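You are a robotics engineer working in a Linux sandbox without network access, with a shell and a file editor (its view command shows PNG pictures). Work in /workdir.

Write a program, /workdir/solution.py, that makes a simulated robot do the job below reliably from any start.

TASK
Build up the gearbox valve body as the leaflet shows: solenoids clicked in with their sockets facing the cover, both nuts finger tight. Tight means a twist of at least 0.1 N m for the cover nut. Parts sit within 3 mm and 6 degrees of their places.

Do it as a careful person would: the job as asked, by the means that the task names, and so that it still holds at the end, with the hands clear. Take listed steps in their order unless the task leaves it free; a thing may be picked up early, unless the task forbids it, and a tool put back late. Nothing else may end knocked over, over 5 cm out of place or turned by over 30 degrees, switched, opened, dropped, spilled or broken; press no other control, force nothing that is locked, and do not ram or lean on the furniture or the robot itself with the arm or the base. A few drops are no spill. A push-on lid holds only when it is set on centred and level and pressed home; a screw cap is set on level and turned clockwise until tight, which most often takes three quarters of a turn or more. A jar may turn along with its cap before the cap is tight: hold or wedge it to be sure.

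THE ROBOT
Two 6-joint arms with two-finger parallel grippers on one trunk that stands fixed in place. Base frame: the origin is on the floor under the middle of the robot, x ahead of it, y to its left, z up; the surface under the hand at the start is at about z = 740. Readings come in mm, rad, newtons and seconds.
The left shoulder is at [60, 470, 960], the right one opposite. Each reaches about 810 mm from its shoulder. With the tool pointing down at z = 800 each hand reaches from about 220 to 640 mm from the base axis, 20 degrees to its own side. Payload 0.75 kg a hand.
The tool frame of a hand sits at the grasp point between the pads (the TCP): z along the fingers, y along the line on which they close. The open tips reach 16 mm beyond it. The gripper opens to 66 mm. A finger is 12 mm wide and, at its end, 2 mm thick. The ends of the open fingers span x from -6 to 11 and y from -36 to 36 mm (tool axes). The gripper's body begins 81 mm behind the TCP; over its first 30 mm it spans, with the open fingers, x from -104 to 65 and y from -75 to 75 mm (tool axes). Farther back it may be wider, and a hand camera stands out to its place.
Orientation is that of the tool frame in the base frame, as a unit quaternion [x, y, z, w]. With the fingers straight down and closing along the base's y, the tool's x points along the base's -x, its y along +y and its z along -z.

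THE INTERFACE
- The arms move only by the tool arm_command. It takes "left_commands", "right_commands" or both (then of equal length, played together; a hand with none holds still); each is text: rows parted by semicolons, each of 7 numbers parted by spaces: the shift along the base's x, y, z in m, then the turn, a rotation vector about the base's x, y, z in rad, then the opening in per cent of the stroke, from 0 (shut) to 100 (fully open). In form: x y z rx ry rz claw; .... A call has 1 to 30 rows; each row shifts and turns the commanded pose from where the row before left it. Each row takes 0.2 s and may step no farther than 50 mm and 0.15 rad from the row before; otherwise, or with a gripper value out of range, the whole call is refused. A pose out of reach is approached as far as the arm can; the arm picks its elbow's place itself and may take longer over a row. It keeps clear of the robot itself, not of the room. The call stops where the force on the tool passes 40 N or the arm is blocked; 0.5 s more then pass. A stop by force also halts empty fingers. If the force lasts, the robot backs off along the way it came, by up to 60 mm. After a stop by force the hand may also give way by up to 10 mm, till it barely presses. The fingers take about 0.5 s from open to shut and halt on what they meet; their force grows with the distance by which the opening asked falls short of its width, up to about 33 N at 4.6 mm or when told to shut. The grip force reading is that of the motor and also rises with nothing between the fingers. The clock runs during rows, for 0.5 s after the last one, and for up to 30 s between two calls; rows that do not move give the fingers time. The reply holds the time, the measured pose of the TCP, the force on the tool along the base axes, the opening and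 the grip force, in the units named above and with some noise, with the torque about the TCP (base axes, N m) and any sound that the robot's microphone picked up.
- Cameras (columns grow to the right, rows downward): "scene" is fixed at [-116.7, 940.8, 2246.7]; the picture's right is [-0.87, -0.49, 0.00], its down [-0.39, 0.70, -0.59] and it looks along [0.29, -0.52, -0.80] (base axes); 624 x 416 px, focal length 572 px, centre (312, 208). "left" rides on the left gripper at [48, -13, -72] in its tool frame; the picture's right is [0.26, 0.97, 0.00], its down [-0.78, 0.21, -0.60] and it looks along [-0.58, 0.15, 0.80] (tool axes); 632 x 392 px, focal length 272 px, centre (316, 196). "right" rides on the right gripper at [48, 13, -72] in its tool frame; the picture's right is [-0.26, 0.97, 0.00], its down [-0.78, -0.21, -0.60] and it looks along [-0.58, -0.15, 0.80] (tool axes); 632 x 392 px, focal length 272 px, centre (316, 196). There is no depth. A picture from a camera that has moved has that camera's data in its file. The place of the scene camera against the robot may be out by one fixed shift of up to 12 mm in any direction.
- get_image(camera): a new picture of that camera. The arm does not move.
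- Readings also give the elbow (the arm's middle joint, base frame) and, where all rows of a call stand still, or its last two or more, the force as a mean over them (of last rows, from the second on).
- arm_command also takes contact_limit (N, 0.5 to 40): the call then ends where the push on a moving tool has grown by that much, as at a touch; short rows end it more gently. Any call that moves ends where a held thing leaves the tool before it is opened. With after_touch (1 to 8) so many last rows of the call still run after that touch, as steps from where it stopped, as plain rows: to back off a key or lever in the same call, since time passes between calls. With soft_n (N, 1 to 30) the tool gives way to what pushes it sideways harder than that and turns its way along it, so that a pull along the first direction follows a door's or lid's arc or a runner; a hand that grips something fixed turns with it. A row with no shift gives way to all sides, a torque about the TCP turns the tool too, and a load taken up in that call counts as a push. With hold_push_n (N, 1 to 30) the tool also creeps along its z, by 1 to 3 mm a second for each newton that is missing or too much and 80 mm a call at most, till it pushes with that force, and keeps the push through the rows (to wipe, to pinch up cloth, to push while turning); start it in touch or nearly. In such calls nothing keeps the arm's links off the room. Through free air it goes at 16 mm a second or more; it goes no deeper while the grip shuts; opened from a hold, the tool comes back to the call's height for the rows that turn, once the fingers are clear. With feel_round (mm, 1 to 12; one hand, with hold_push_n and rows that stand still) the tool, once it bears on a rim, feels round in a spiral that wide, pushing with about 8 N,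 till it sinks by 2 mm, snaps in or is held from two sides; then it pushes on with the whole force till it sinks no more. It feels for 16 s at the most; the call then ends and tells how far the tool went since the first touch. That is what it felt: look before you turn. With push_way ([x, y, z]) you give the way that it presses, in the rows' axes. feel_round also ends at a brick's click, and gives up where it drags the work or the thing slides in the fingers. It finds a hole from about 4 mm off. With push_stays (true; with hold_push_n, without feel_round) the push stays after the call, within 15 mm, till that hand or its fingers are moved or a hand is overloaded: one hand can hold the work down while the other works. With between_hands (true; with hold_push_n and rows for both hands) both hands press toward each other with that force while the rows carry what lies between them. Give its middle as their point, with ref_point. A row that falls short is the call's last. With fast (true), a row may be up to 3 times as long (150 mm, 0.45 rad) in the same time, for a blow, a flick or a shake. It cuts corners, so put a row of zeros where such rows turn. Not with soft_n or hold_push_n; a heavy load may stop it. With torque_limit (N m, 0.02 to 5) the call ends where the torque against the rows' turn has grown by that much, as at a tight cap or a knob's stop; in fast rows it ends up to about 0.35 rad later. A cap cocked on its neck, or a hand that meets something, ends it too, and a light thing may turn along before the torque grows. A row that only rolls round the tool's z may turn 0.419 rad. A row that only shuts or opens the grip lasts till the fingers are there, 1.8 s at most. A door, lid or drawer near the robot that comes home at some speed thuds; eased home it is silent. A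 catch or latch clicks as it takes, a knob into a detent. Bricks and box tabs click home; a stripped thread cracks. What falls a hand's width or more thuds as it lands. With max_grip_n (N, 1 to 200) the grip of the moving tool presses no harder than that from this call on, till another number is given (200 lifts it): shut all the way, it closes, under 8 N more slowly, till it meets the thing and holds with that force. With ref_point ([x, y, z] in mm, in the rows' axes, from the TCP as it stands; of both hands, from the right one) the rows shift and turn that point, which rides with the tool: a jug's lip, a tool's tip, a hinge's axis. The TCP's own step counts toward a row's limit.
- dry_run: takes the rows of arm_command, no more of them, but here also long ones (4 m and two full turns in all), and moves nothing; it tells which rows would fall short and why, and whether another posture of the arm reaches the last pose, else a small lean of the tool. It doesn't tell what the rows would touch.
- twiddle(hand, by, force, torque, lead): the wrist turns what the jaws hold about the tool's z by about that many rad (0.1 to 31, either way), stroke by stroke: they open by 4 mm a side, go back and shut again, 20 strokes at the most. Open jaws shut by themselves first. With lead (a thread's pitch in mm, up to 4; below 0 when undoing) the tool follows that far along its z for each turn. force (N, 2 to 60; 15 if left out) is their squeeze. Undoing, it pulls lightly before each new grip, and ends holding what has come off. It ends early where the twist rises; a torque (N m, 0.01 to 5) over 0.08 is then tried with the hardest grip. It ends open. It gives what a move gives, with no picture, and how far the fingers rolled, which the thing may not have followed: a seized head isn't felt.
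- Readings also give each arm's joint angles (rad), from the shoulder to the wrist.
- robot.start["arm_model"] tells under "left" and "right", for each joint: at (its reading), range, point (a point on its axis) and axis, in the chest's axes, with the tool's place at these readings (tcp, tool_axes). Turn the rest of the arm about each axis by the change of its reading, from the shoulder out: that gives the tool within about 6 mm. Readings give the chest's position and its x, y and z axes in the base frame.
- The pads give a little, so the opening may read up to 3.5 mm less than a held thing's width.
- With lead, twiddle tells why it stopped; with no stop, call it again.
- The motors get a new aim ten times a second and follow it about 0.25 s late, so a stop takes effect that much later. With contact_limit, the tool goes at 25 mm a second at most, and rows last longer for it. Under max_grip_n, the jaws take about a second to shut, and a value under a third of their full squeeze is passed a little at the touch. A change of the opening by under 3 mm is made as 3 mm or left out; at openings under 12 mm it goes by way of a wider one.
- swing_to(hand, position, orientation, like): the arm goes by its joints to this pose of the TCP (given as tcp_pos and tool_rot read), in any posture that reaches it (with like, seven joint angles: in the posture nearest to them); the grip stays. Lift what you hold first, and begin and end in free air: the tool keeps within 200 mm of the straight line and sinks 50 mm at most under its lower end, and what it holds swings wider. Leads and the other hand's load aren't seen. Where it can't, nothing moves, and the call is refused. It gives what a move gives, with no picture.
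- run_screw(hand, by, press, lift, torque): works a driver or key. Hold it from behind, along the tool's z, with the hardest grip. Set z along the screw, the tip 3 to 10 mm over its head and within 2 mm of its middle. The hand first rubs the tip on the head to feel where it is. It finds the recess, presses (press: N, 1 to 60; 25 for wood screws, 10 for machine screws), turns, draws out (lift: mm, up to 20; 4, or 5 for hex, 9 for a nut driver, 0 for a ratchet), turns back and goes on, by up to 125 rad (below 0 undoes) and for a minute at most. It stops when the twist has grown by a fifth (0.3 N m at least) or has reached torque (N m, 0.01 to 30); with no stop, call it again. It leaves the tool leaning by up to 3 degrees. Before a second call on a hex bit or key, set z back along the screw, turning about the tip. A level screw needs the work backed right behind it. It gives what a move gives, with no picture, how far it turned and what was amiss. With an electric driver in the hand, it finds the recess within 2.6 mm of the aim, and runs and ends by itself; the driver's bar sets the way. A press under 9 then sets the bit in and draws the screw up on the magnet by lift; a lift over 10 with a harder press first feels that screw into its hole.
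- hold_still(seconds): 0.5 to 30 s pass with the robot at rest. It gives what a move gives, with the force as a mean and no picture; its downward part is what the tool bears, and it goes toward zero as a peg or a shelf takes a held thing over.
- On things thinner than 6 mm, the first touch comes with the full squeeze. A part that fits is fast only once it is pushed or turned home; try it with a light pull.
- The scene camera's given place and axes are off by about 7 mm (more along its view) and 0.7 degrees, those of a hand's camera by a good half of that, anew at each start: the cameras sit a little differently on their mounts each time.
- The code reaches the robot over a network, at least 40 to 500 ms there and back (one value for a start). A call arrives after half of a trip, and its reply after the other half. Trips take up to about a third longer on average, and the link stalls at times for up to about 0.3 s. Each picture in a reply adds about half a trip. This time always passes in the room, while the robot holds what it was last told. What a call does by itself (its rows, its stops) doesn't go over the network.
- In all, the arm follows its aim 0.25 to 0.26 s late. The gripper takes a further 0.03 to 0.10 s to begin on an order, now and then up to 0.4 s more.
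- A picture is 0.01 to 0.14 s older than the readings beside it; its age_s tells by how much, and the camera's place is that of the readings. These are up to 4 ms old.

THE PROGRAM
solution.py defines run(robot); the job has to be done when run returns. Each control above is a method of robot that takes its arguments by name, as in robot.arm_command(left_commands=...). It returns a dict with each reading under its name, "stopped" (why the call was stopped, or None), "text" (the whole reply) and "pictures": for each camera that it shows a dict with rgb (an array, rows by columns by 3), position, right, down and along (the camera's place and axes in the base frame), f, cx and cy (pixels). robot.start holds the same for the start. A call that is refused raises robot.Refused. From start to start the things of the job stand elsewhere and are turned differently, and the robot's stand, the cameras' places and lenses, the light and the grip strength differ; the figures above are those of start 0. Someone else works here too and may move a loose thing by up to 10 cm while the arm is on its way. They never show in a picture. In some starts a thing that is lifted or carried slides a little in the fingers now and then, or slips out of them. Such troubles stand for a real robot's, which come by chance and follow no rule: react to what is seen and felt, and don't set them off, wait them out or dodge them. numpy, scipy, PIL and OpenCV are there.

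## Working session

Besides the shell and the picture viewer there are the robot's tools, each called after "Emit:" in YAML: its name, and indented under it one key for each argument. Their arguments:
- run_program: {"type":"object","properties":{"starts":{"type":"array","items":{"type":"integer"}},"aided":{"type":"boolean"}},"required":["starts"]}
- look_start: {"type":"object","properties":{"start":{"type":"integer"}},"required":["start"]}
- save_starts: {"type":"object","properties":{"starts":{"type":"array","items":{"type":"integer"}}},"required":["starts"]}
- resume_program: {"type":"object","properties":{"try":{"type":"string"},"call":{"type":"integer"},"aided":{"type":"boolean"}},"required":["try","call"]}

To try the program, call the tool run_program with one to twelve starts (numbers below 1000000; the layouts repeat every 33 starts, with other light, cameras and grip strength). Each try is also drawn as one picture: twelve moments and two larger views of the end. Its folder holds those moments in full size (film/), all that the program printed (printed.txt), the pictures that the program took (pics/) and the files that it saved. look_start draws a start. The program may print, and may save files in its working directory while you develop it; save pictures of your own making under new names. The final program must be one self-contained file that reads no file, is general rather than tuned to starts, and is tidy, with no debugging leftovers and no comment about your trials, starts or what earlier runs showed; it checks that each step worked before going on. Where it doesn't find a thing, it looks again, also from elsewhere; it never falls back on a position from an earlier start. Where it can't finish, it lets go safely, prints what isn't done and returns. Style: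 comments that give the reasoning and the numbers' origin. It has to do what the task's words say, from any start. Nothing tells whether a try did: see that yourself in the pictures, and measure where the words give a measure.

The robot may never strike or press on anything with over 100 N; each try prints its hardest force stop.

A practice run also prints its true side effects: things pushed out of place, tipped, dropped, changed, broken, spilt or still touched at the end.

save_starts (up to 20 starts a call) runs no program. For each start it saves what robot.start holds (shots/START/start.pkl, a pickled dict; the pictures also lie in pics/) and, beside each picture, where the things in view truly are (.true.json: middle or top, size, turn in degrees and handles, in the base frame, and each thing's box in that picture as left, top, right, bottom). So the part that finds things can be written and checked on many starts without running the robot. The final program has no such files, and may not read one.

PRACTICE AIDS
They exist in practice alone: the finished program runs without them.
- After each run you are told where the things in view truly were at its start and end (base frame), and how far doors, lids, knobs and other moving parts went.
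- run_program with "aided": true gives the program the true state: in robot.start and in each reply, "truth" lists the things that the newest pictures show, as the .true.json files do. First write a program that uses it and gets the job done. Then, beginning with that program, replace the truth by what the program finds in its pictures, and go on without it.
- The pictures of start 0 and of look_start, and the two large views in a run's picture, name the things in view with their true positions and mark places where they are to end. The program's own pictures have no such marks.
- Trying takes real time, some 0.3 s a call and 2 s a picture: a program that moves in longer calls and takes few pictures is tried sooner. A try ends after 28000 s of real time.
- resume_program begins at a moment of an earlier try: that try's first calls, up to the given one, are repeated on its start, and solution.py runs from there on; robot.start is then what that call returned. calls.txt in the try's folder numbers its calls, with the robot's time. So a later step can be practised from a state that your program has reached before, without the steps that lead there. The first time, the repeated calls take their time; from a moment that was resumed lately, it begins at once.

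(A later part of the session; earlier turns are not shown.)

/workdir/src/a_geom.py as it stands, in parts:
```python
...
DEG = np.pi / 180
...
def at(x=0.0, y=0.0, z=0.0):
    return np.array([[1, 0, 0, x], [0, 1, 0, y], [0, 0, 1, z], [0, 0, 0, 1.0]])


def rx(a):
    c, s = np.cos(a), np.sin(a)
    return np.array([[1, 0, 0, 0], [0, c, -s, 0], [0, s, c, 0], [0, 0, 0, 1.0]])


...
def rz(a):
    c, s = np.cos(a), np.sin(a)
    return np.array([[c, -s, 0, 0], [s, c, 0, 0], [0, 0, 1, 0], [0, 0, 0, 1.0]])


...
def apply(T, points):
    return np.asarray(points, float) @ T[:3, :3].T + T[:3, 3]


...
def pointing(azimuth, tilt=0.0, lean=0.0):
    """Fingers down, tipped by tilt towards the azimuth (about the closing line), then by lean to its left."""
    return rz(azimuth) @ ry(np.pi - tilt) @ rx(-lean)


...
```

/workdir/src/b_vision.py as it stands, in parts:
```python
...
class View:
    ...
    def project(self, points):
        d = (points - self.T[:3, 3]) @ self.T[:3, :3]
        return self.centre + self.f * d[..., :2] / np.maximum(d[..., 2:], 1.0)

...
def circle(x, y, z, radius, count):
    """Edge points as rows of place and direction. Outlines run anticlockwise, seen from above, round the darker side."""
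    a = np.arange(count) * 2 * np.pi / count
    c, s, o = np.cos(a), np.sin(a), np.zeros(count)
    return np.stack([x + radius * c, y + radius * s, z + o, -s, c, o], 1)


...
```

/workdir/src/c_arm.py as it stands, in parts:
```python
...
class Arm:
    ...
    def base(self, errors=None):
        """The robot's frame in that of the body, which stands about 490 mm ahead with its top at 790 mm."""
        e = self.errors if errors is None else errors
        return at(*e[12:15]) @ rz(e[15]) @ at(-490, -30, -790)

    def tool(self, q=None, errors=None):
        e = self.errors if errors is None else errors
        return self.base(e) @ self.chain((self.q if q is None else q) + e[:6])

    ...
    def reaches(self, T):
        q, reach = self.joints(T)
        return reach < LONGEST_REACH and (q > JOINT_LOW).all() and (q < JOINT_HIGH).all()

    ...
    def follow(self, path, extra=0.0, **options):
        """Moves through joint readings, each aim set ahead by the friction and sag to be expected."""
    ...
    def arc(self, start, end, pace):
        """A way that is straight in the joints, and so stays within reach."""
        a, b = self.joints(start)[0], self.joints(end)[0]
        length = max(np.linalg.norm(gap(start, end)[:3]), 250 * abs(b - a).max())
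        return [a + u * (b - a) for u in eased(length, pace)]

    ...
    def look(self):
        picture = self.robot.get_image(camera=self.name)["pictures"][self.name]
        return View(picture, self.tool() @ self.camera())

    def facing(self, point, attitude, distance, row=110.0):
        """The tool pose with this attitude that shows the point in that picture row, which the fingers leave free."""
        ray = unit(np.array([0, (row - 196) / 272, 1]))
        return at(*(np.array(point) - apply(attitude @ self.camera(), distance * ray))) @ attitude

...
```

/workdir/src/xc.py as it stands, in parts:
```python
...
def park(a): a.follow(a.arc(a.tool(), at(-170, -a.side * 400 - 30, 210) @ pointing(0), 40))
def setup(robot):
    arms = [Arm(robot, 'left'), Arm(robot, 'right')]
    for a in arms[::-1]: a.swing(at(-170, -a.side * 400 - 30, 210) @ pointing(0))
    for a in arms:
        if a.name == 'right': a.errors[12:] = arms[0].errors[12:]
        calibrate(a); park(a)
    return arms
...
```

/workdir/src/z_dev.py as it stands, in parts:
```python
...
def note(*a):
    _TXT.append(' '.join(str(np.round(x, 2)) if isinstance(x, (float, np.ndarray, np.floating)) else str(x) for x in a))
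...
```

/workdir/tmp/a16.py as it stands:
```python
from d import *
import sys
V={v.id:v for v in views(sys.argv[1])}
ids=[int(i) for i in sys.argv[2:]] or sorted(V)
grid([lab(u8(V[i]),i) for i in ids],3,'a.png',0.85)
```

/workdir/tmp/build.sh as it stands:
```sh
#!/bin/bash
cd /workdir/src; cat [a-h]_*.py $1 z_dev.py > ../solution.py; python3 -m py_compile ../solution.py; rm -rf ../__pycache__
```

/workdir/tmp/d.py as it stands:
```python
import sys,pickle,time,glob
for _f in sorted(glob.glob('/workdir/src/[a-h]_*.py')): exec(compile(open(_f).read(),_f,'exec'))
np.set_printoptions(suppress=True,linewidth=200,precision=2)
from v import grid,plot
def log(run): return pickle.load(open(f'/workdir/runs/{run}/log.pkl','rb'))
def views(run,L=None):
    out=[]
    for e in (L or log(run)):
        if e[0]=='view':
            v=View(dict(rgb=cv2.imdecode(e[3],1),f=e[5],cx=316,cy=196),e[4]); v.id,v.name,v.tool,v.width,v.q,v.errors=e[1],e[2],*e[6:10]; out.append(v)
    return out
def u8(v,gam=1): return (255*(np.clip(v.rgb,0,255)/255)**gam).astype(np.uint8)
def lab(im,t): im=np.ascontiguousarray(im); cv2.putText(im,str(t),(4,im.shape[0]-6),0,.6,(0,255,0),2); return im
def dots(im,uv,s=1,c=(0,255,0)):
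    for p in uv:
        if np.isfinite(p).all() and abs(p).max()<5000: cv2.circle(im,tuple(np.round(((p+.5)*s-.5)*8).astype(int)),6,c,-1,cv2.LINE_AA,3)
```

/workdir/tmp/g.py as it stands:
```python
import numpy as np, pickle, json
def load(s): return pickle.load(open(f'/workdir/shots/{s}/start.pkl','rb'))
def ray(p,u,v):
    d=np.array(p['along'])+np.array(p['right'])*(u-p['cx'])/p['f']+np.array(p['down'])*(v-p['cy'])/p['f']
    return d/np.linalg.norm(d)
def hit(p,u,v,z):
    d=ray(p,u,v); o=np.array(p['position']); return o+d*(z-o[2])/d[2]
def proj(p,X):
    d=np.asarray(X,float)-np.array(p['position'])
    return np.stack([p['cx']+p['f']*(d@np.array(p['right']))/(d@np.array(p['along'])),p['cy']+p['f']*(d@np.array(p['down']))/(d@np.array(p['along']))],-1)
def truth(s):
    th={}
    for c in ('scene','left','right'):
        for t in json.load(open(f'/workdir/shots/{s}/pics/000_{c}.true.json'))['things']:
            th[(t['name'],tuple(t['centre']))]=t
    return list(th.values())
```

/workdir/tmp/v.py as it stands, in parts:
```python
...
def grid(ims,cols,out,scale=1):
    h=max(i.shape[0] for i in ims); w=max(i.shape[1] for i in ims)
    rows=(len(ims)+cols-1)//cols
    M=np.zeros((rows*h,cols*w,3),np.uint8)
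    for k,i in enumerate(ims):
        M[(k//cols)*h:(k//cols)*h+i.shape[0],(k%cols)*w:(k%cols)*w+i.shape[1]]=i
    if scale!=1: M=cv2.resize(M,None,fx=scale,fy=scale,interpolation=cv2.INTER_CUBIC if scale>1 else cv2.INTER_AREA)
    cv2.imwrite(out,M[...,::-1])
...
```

View /workdir/tmp/a.png

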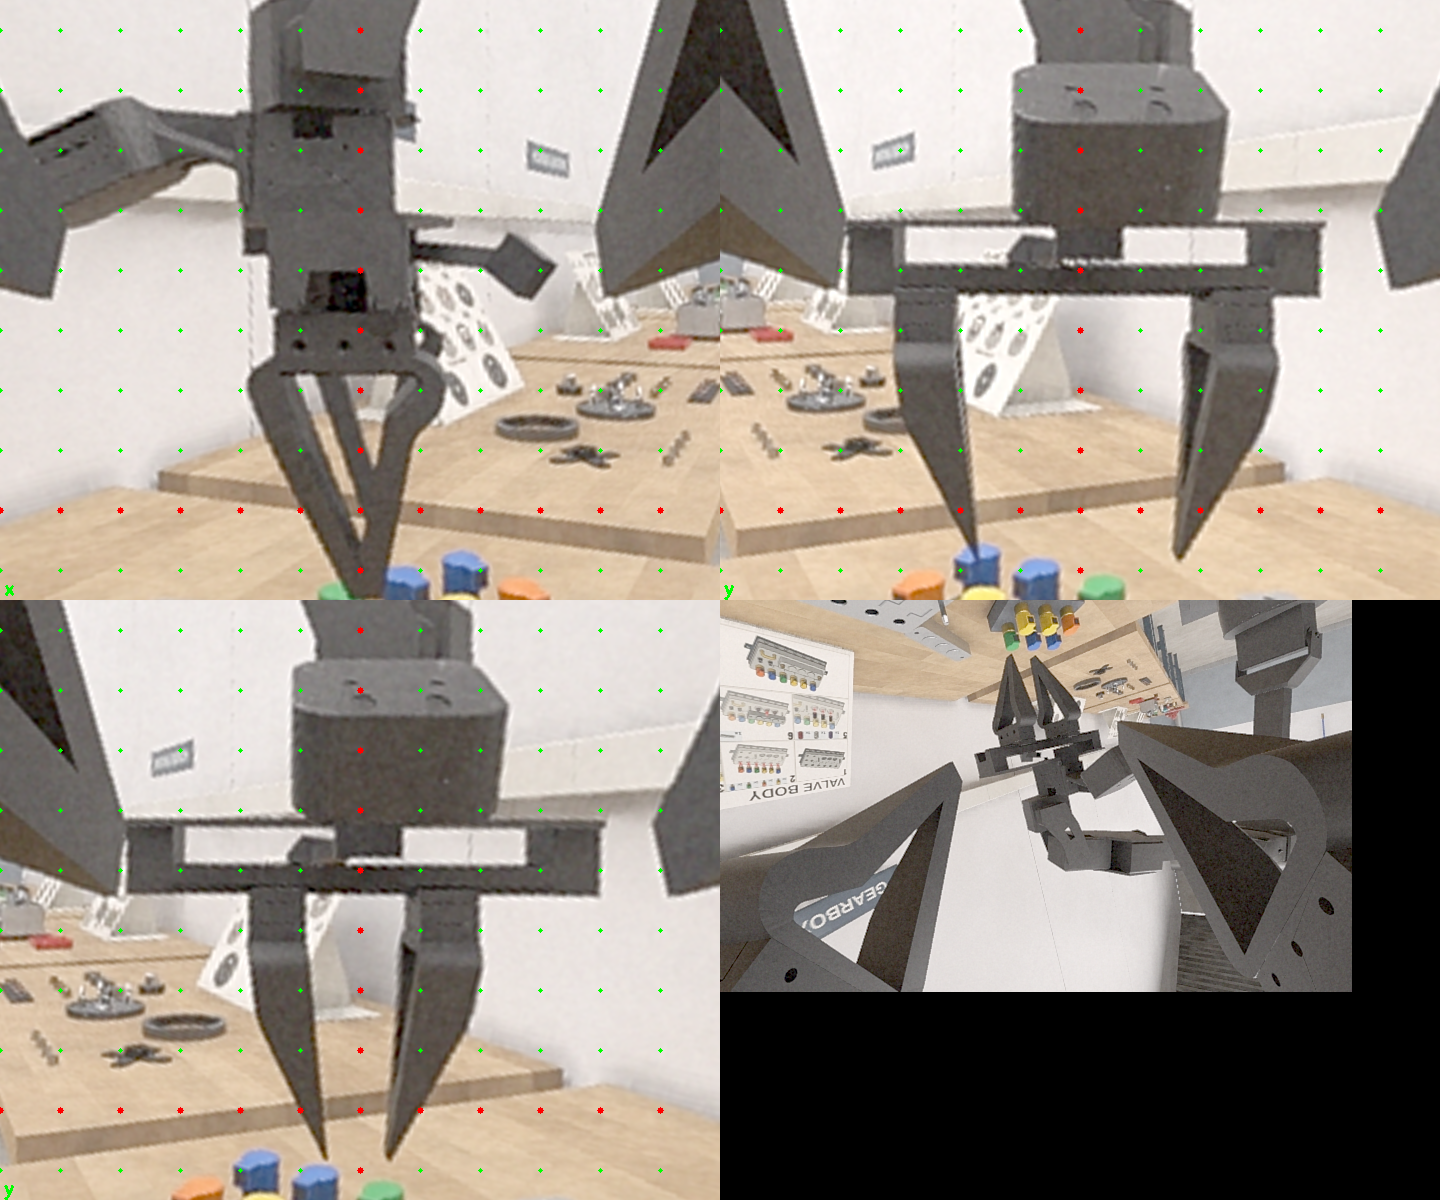

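```bash
cd /workdir/tmp; OMP_NUM_THREADS=1 python3 a16.py 014_start0 16 18 21 23 25 28 30 32 34 36 38 40
```

```text
(no output)
```

View /workdir/tmp/a.png

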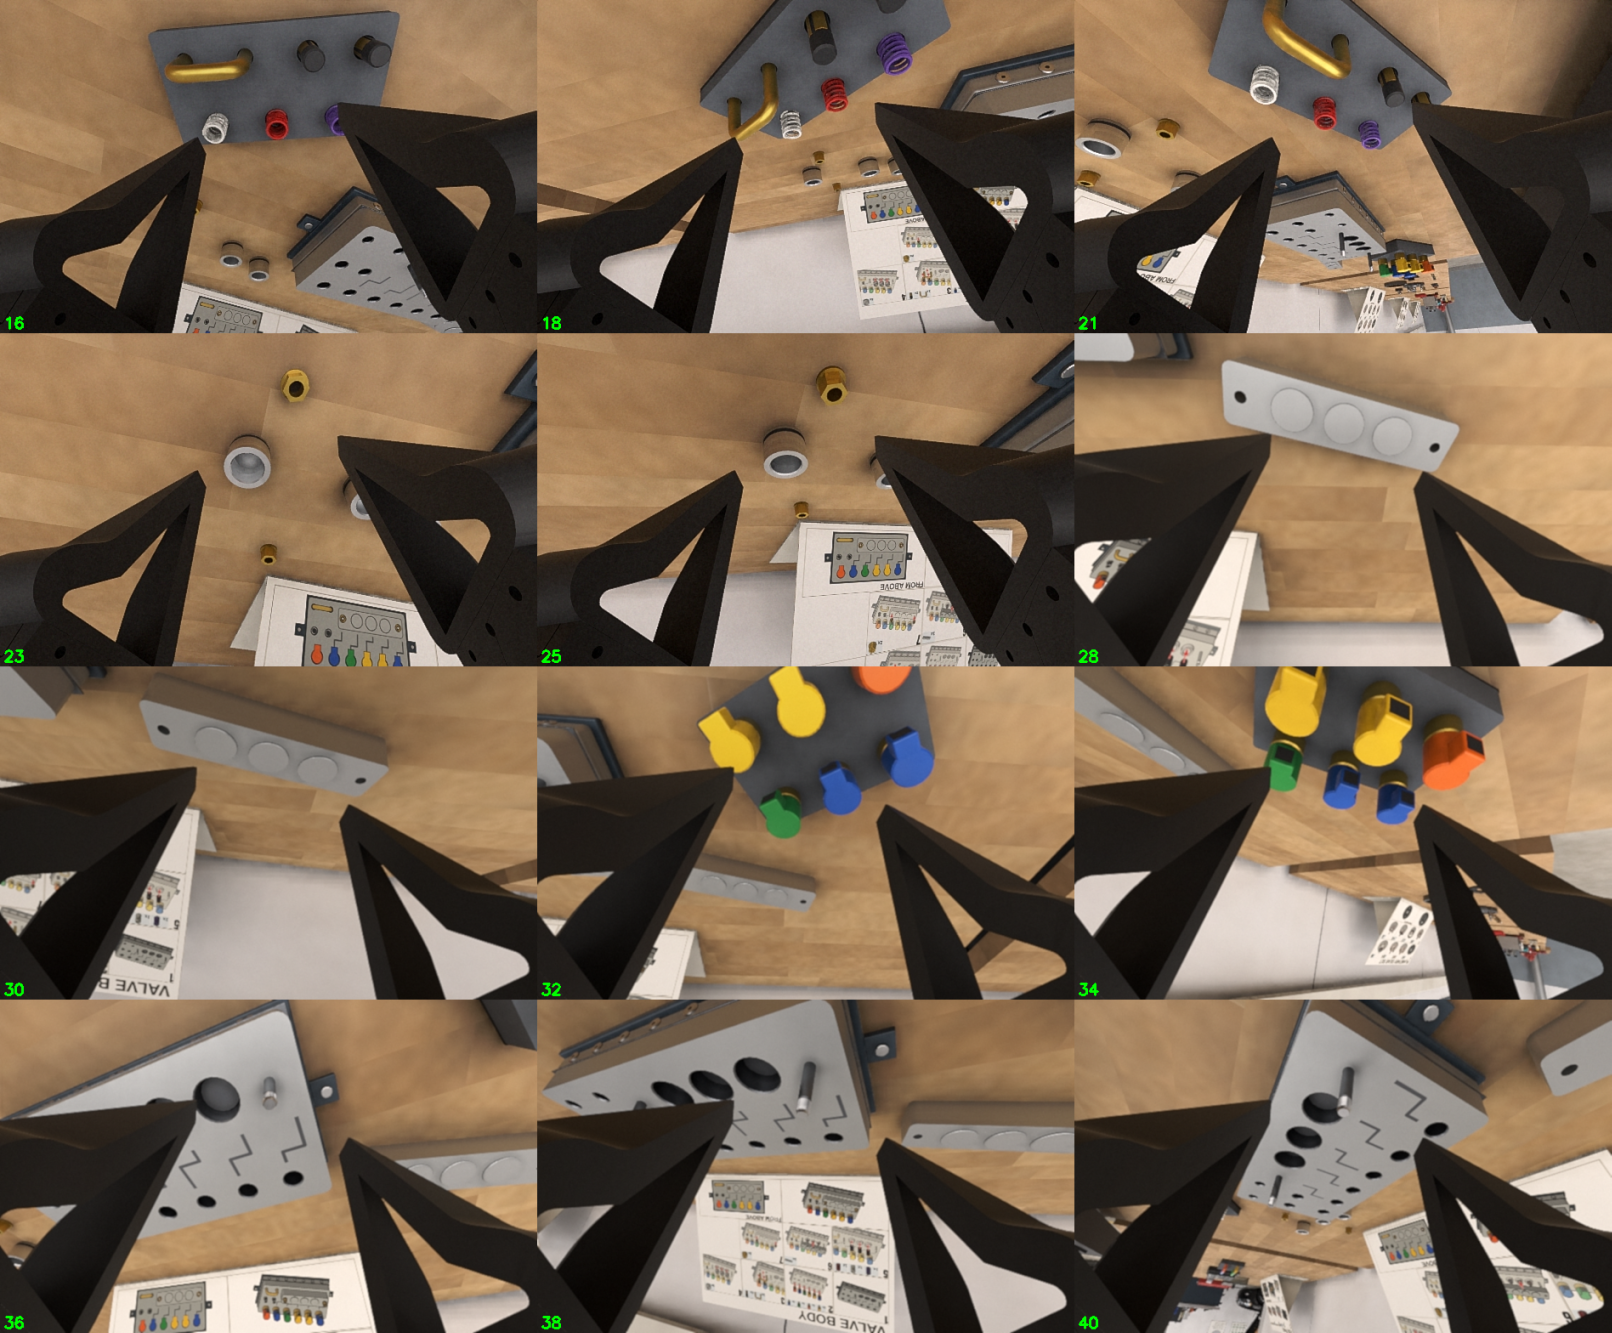

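```bash
cd /workdir/tmp; cat > a20.py <<'E'
from d import *
V={v.id:v for v in views('014_start0')}
def top(v,P,w=24,h=24,s=8,gam=.8,tick=5):
    x,y=np.meshgrid(np.arange(-w,w,1/s),np.arange(h,-h,-1/s))
    im=cv2.remap(u8(v,gam),*v.project(apply(P,np.stack([x,y,0*x],-1))).astype(np.float32).transpose(2,0,1),cv2.INTER_CUBIC)
    for a in range(-100,101,tick):
        for b in range(-100,101,tick): cv2.circle(im,(int((a+w)*s),int((h-b)*s)),1,(0,255,0) if a and b else (255,0,0),-1)
    return lab(im,v.id)
W=lambda x,y,z: at(x-489,y-80,z-790)
ims=[top(V[32],W(387,392,814)@rz(31*DEG)),top(V[32],W(442,425,814)@rz(31*DEG)),top(V[23],W(580,-229,764)),top(V[23],W(525,-212,753),12,12,16,tick=2),
top(V[16],W(381,-180,778),16,16,12),top(V[16],W(326,-185,786),16,16,12),top(V[18],W(361,-242,772)@rz(-59*DEG)@rx(90*DEG),32,32,6),top(V[25],W(525,-212,753),12,12,16,tick=2)]
grid(ims,4,'b.png'); A=cv2.imread('b.png')[...,::-1]
grid([A,top(V[28],W(609,335,768)@rz(-104*DEG),96,28,8)],1,'a.png')
A=cv2.imread('a.png'); cv2.imwrite('a.png',A[:768+448])
E
OMP_NUM_THREADS=1 python3 a20.py
```

```text
(no output)
```

View /workdir/tmp/a.png

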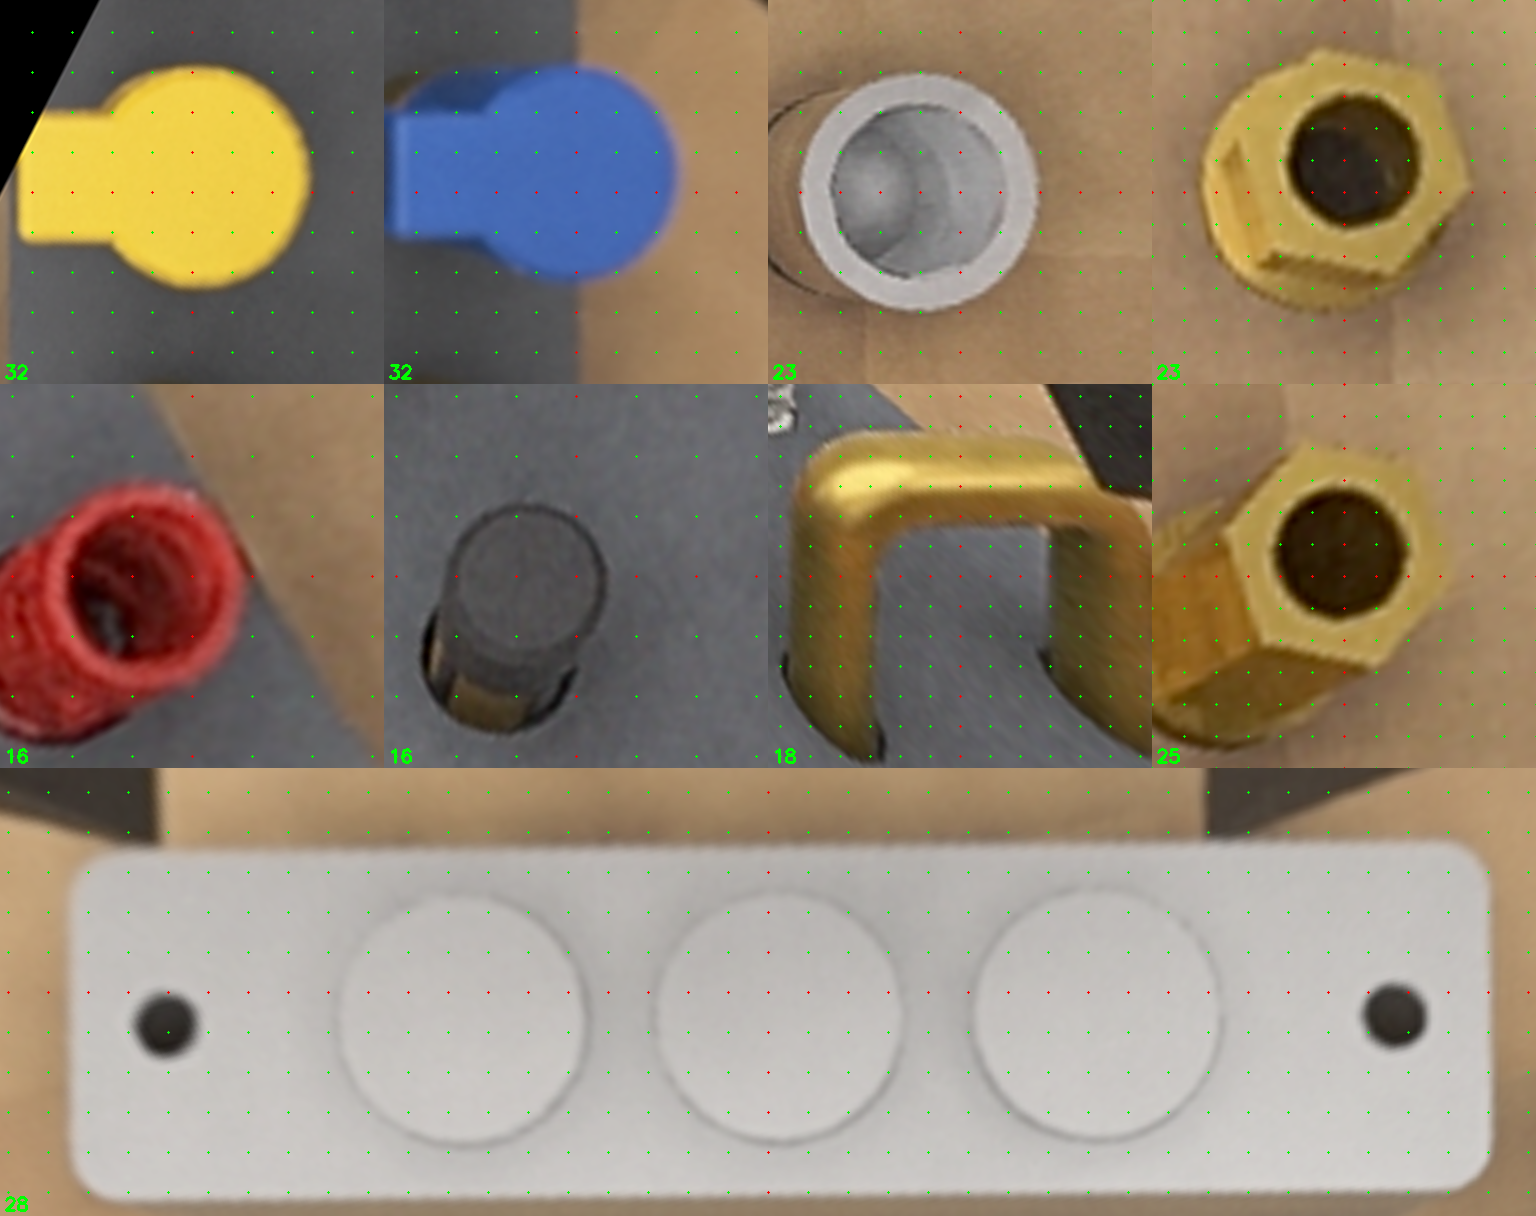

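```bash
cd /workdir/runs; for d in 010_* 007_* 012_* 013_*; do echo $d $(stat -c %y $d/solution.py | cut -c12-19) $(stat -c %y $d/log.pkl | cut -c12-19)  $(stat -c %y $d/film.png | cut -c12-19) $(ls -t $d/pics | tail -1 | xargs -I{} stat -c %y $d/pics/{} | cut -c12-19); done; cd ../tmp; cat > a21.py <<'E'
from d import *
from g import load
ims=[]
for s in range(0,36,2):
    p=load(s)['pictures']; ims.append(lab(p['left' if s%4 else 'right']['rgb'].copy(),s))
grid(ims,5,'a.png',.52)
E
OMP_NUM_THREADS=1 python3 a21.py; cat ../src/x1.py | head -40
```

```text
010_start0 12:53:35 12:56:10 00:00:00 00:00:00
010_start12 12:53:36 12:56:37 00:00:00 00:00:00
010_start18 12:53:36 12:56:28 00:00:00 00:00:00
007_start0 12:21:08 12:24:17 00:00:00 00:00:00
007_start14 12:21:15 12:24:16 00:00:00 00:00:00
007_start18 12:21:16 12:24:46 00:00:00 00:00:00
007_start7 12:21:15 12:24:19 00:00:00 00:00:00
012_start0 13:05:02 13:09:37 00:00:00 00:00:00
013_start0 13:14:05 13:16:56 00:00:00 00:00:00

def calibrate(arm):
    s = -arm.side
    arm.swing(arm.facing((0, 30 * s, 0), pointing(arm.outward((0, 0))), 300, 130))
    view = arm.look(); fit = search_body(view); note(arm.name, 'search', fit.hits, fit.share, gap(np.eye(4), fit.T))
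    arm.learn(view, fit); views = [view]
    for (x, y), turn, tilt, lean, dist in (((0, 40), 45, 0, 0, 210), ((0, 40), -45, 0, 0, 210), ((0, 60), 0, -20, 0, 220), ((0, 0), 0, 25, 0, 190), ((0, 50), 0, 0, 22, 200),
                                     ((0, 50), 0, 0, -22, 200), ((0, 90), 90, 0, 0, 180), ((0, 80), -90, 0, 0, 180), ((0, -20), 0, 15, 0, 260), ((0, 70), 20, 0, 0, 160)):
        for back in range(0, 200, 20):
            p = np.array([x, y * s, 0.]); az = arm.outward(p); p[:2] -= back * np.array([np.cos(az), np.sin(az)])
            T = arm.facing(p, pointing(az, tilt * DEG, lean * DEG) @ rz(turn * DEG * s), dist)
            if arm.reaches(T): break
        arm.follow(arm.arc(arm.tool(), T, 40)); e0 = gap(arm.tool(), T); arm.send([arm.aim])
        view = arm.look(); views.append(view)
        fits = [fit_body(view, np.eye(4), [20] * 3 + [.1] * 3, (16, 12, 8, 5, 3, 2)), search_body(view)]
        fit = max(fits, key=lambda f: f.hits)
        note(back, T[2, 3], 'arrive', e0[:3], [f.hits for f in fits], fit.share, gap(np.eye(4), fit.T) * [1, 1, 1, 57, 57, 57])
        if fit.hits > 100: arm.learn(view, fit)
        if len(views) == 5: arm.learn_fingers(views)
        note('    ', arm.errors * ([1e3] * 6 + [1] * 3 + [1e3] * 3 + [1] * 3 + [1e3]))

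def run(robot):
    arms = [Arm(robot, 'left'), Arm(robot, 'right')]
    for a in arms[::-1]: a.swing(at(-170, -a.side * 400 - 30, 210) @ pointing(0))
    for a in arms:
        s = -a.side
        if a.name == 'right': a.errors[12:] = arms[0].errors[12:]
        calibrate(a)
        rng = np.random.default_rng(0)
        for k in range(10):
            p = np.array([rng.uniform(-150, 30), s * rng.uniform(100, 300), rng.uniform(70, 100)]); T = at(*p) @ pointing(rng.uniform(-1, 1), 0)
            if not a.reaches(T): continue
            a.follow(a.arc(a.tool(), at(z=30) @ T, 40) + a.line(at(z=30) @ T, T, 15)); e = gap(a.tool(), T); n = robot.n
            ok = a.settle(T, (0, 0, 40)); e2 = gap(a.tool(), T); n = robot.n - n
            T2 = at(z=-10) @ T; a.move(T2, 5)
            note('settle', e[:3], ok, n, e2 * [1, 1, 1, 57, 57, 57], 'down', gap(a.tool(), T2)[:3], a.trim * 1e3)
        B = a.base()
        for p, tilt, turn, d in (((400, 300), -15, 0, 330), ((400, 300), -15, 0, 220), ((600, 250), 0, 0, 330), ((580, 380), 0, 0, 330), ((620, 200), 20, 0, 300)):
            p = apply(B, (p[0], p[1] * s - (40 if s > 0 else -40), 740)); T = a.facing(p, pointing(a.outward(p), tilt * DEG), d)
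            if a.reaches(T): a.follow(a.arc(a.tool(), T, 40)); a.look()
```

View /workdir/tmp/a.png

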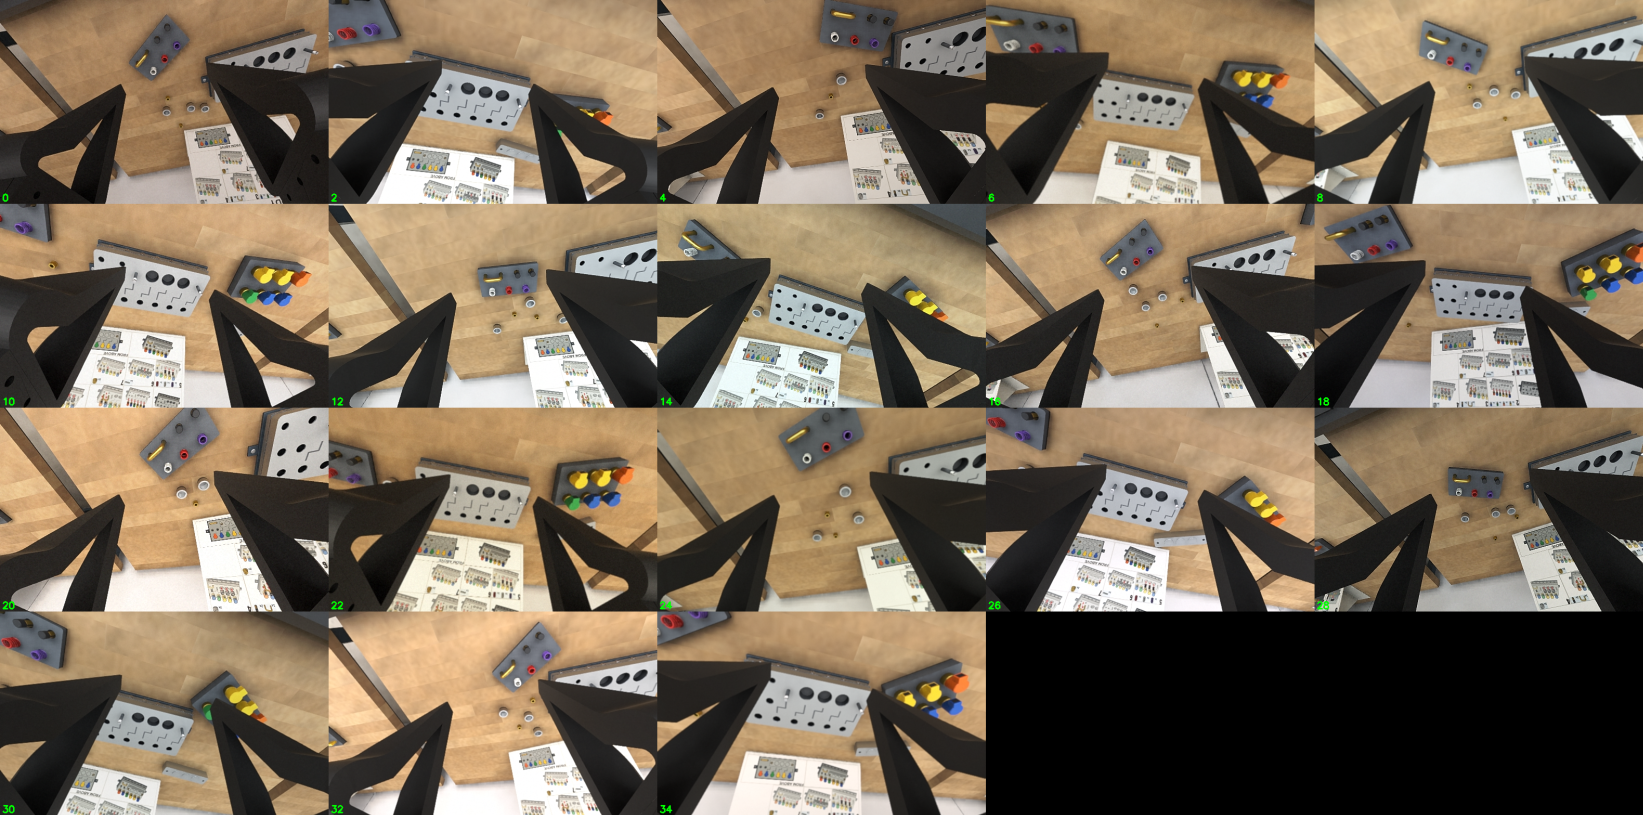

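```bash
cd /workdir/tmp; python3 - <<'E'
from g import *
import collections
D=collections.defaultdict(list)
for s in range(33):
    for t in truth(s): D[t['name']].append(t['centre']+[t['yaw']])
for k,v in D.items(): v=np.array(v); print(k,len(v),v.min(0),v.max(0))
E
cd ../src; cat > x6.py <<'E'
def run(robot):
    for a in setup(robot):
        s = -a.side
        for x in (330, 440, 550, 660):
            p = apply(a.base(), (x, s * 290, 750))
            for tilt in (10, 15, 20, 25, 30, 35):
                T = a.facing(p, pointing(0, tilt * DEG), 290, 75)
                if a.reaches(T): break
            a.follow(a.arc(a.tool(), T, 40)); note('survey', tilt, T[:3, 3], a.look().id)
        if s > 0:
            T = a.facing((255, 60, 60), pointing(-.4, 60 * DEG), 210, 100); note(a.reaches(T), T[:3, 3]); a.follow(a.arc(a.tool(), T, 40)); a.look()
        park(a)
E
/workdir/tmp/build.sh "xc.py x6.py"
```

```text
accumulator piston 99 [ 458. -419.  752. -129.] [701. -86. 752. -52.]
coil spring 99 [ 348. -380.  762. -126.] [499. -71. 762. -55.]
oil screen 66 [ 296. -335.  766. -126.] [452. -78. 766. -55.]
feed pipe 33 [ 310. -394.  772. -126.] [ 449. -175.  772.  -55.]
accumulator cover 33 [ 527.  131.  755. -128.] [701. 426. 755. -56.]
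shift solenoid 197 [ 307.  139.  781. -127.] [536. 468. 781. -53.]
cover nut 1 [ 504. -233.  746.  -92.] [ 504. -233.  746.  -92.]
```

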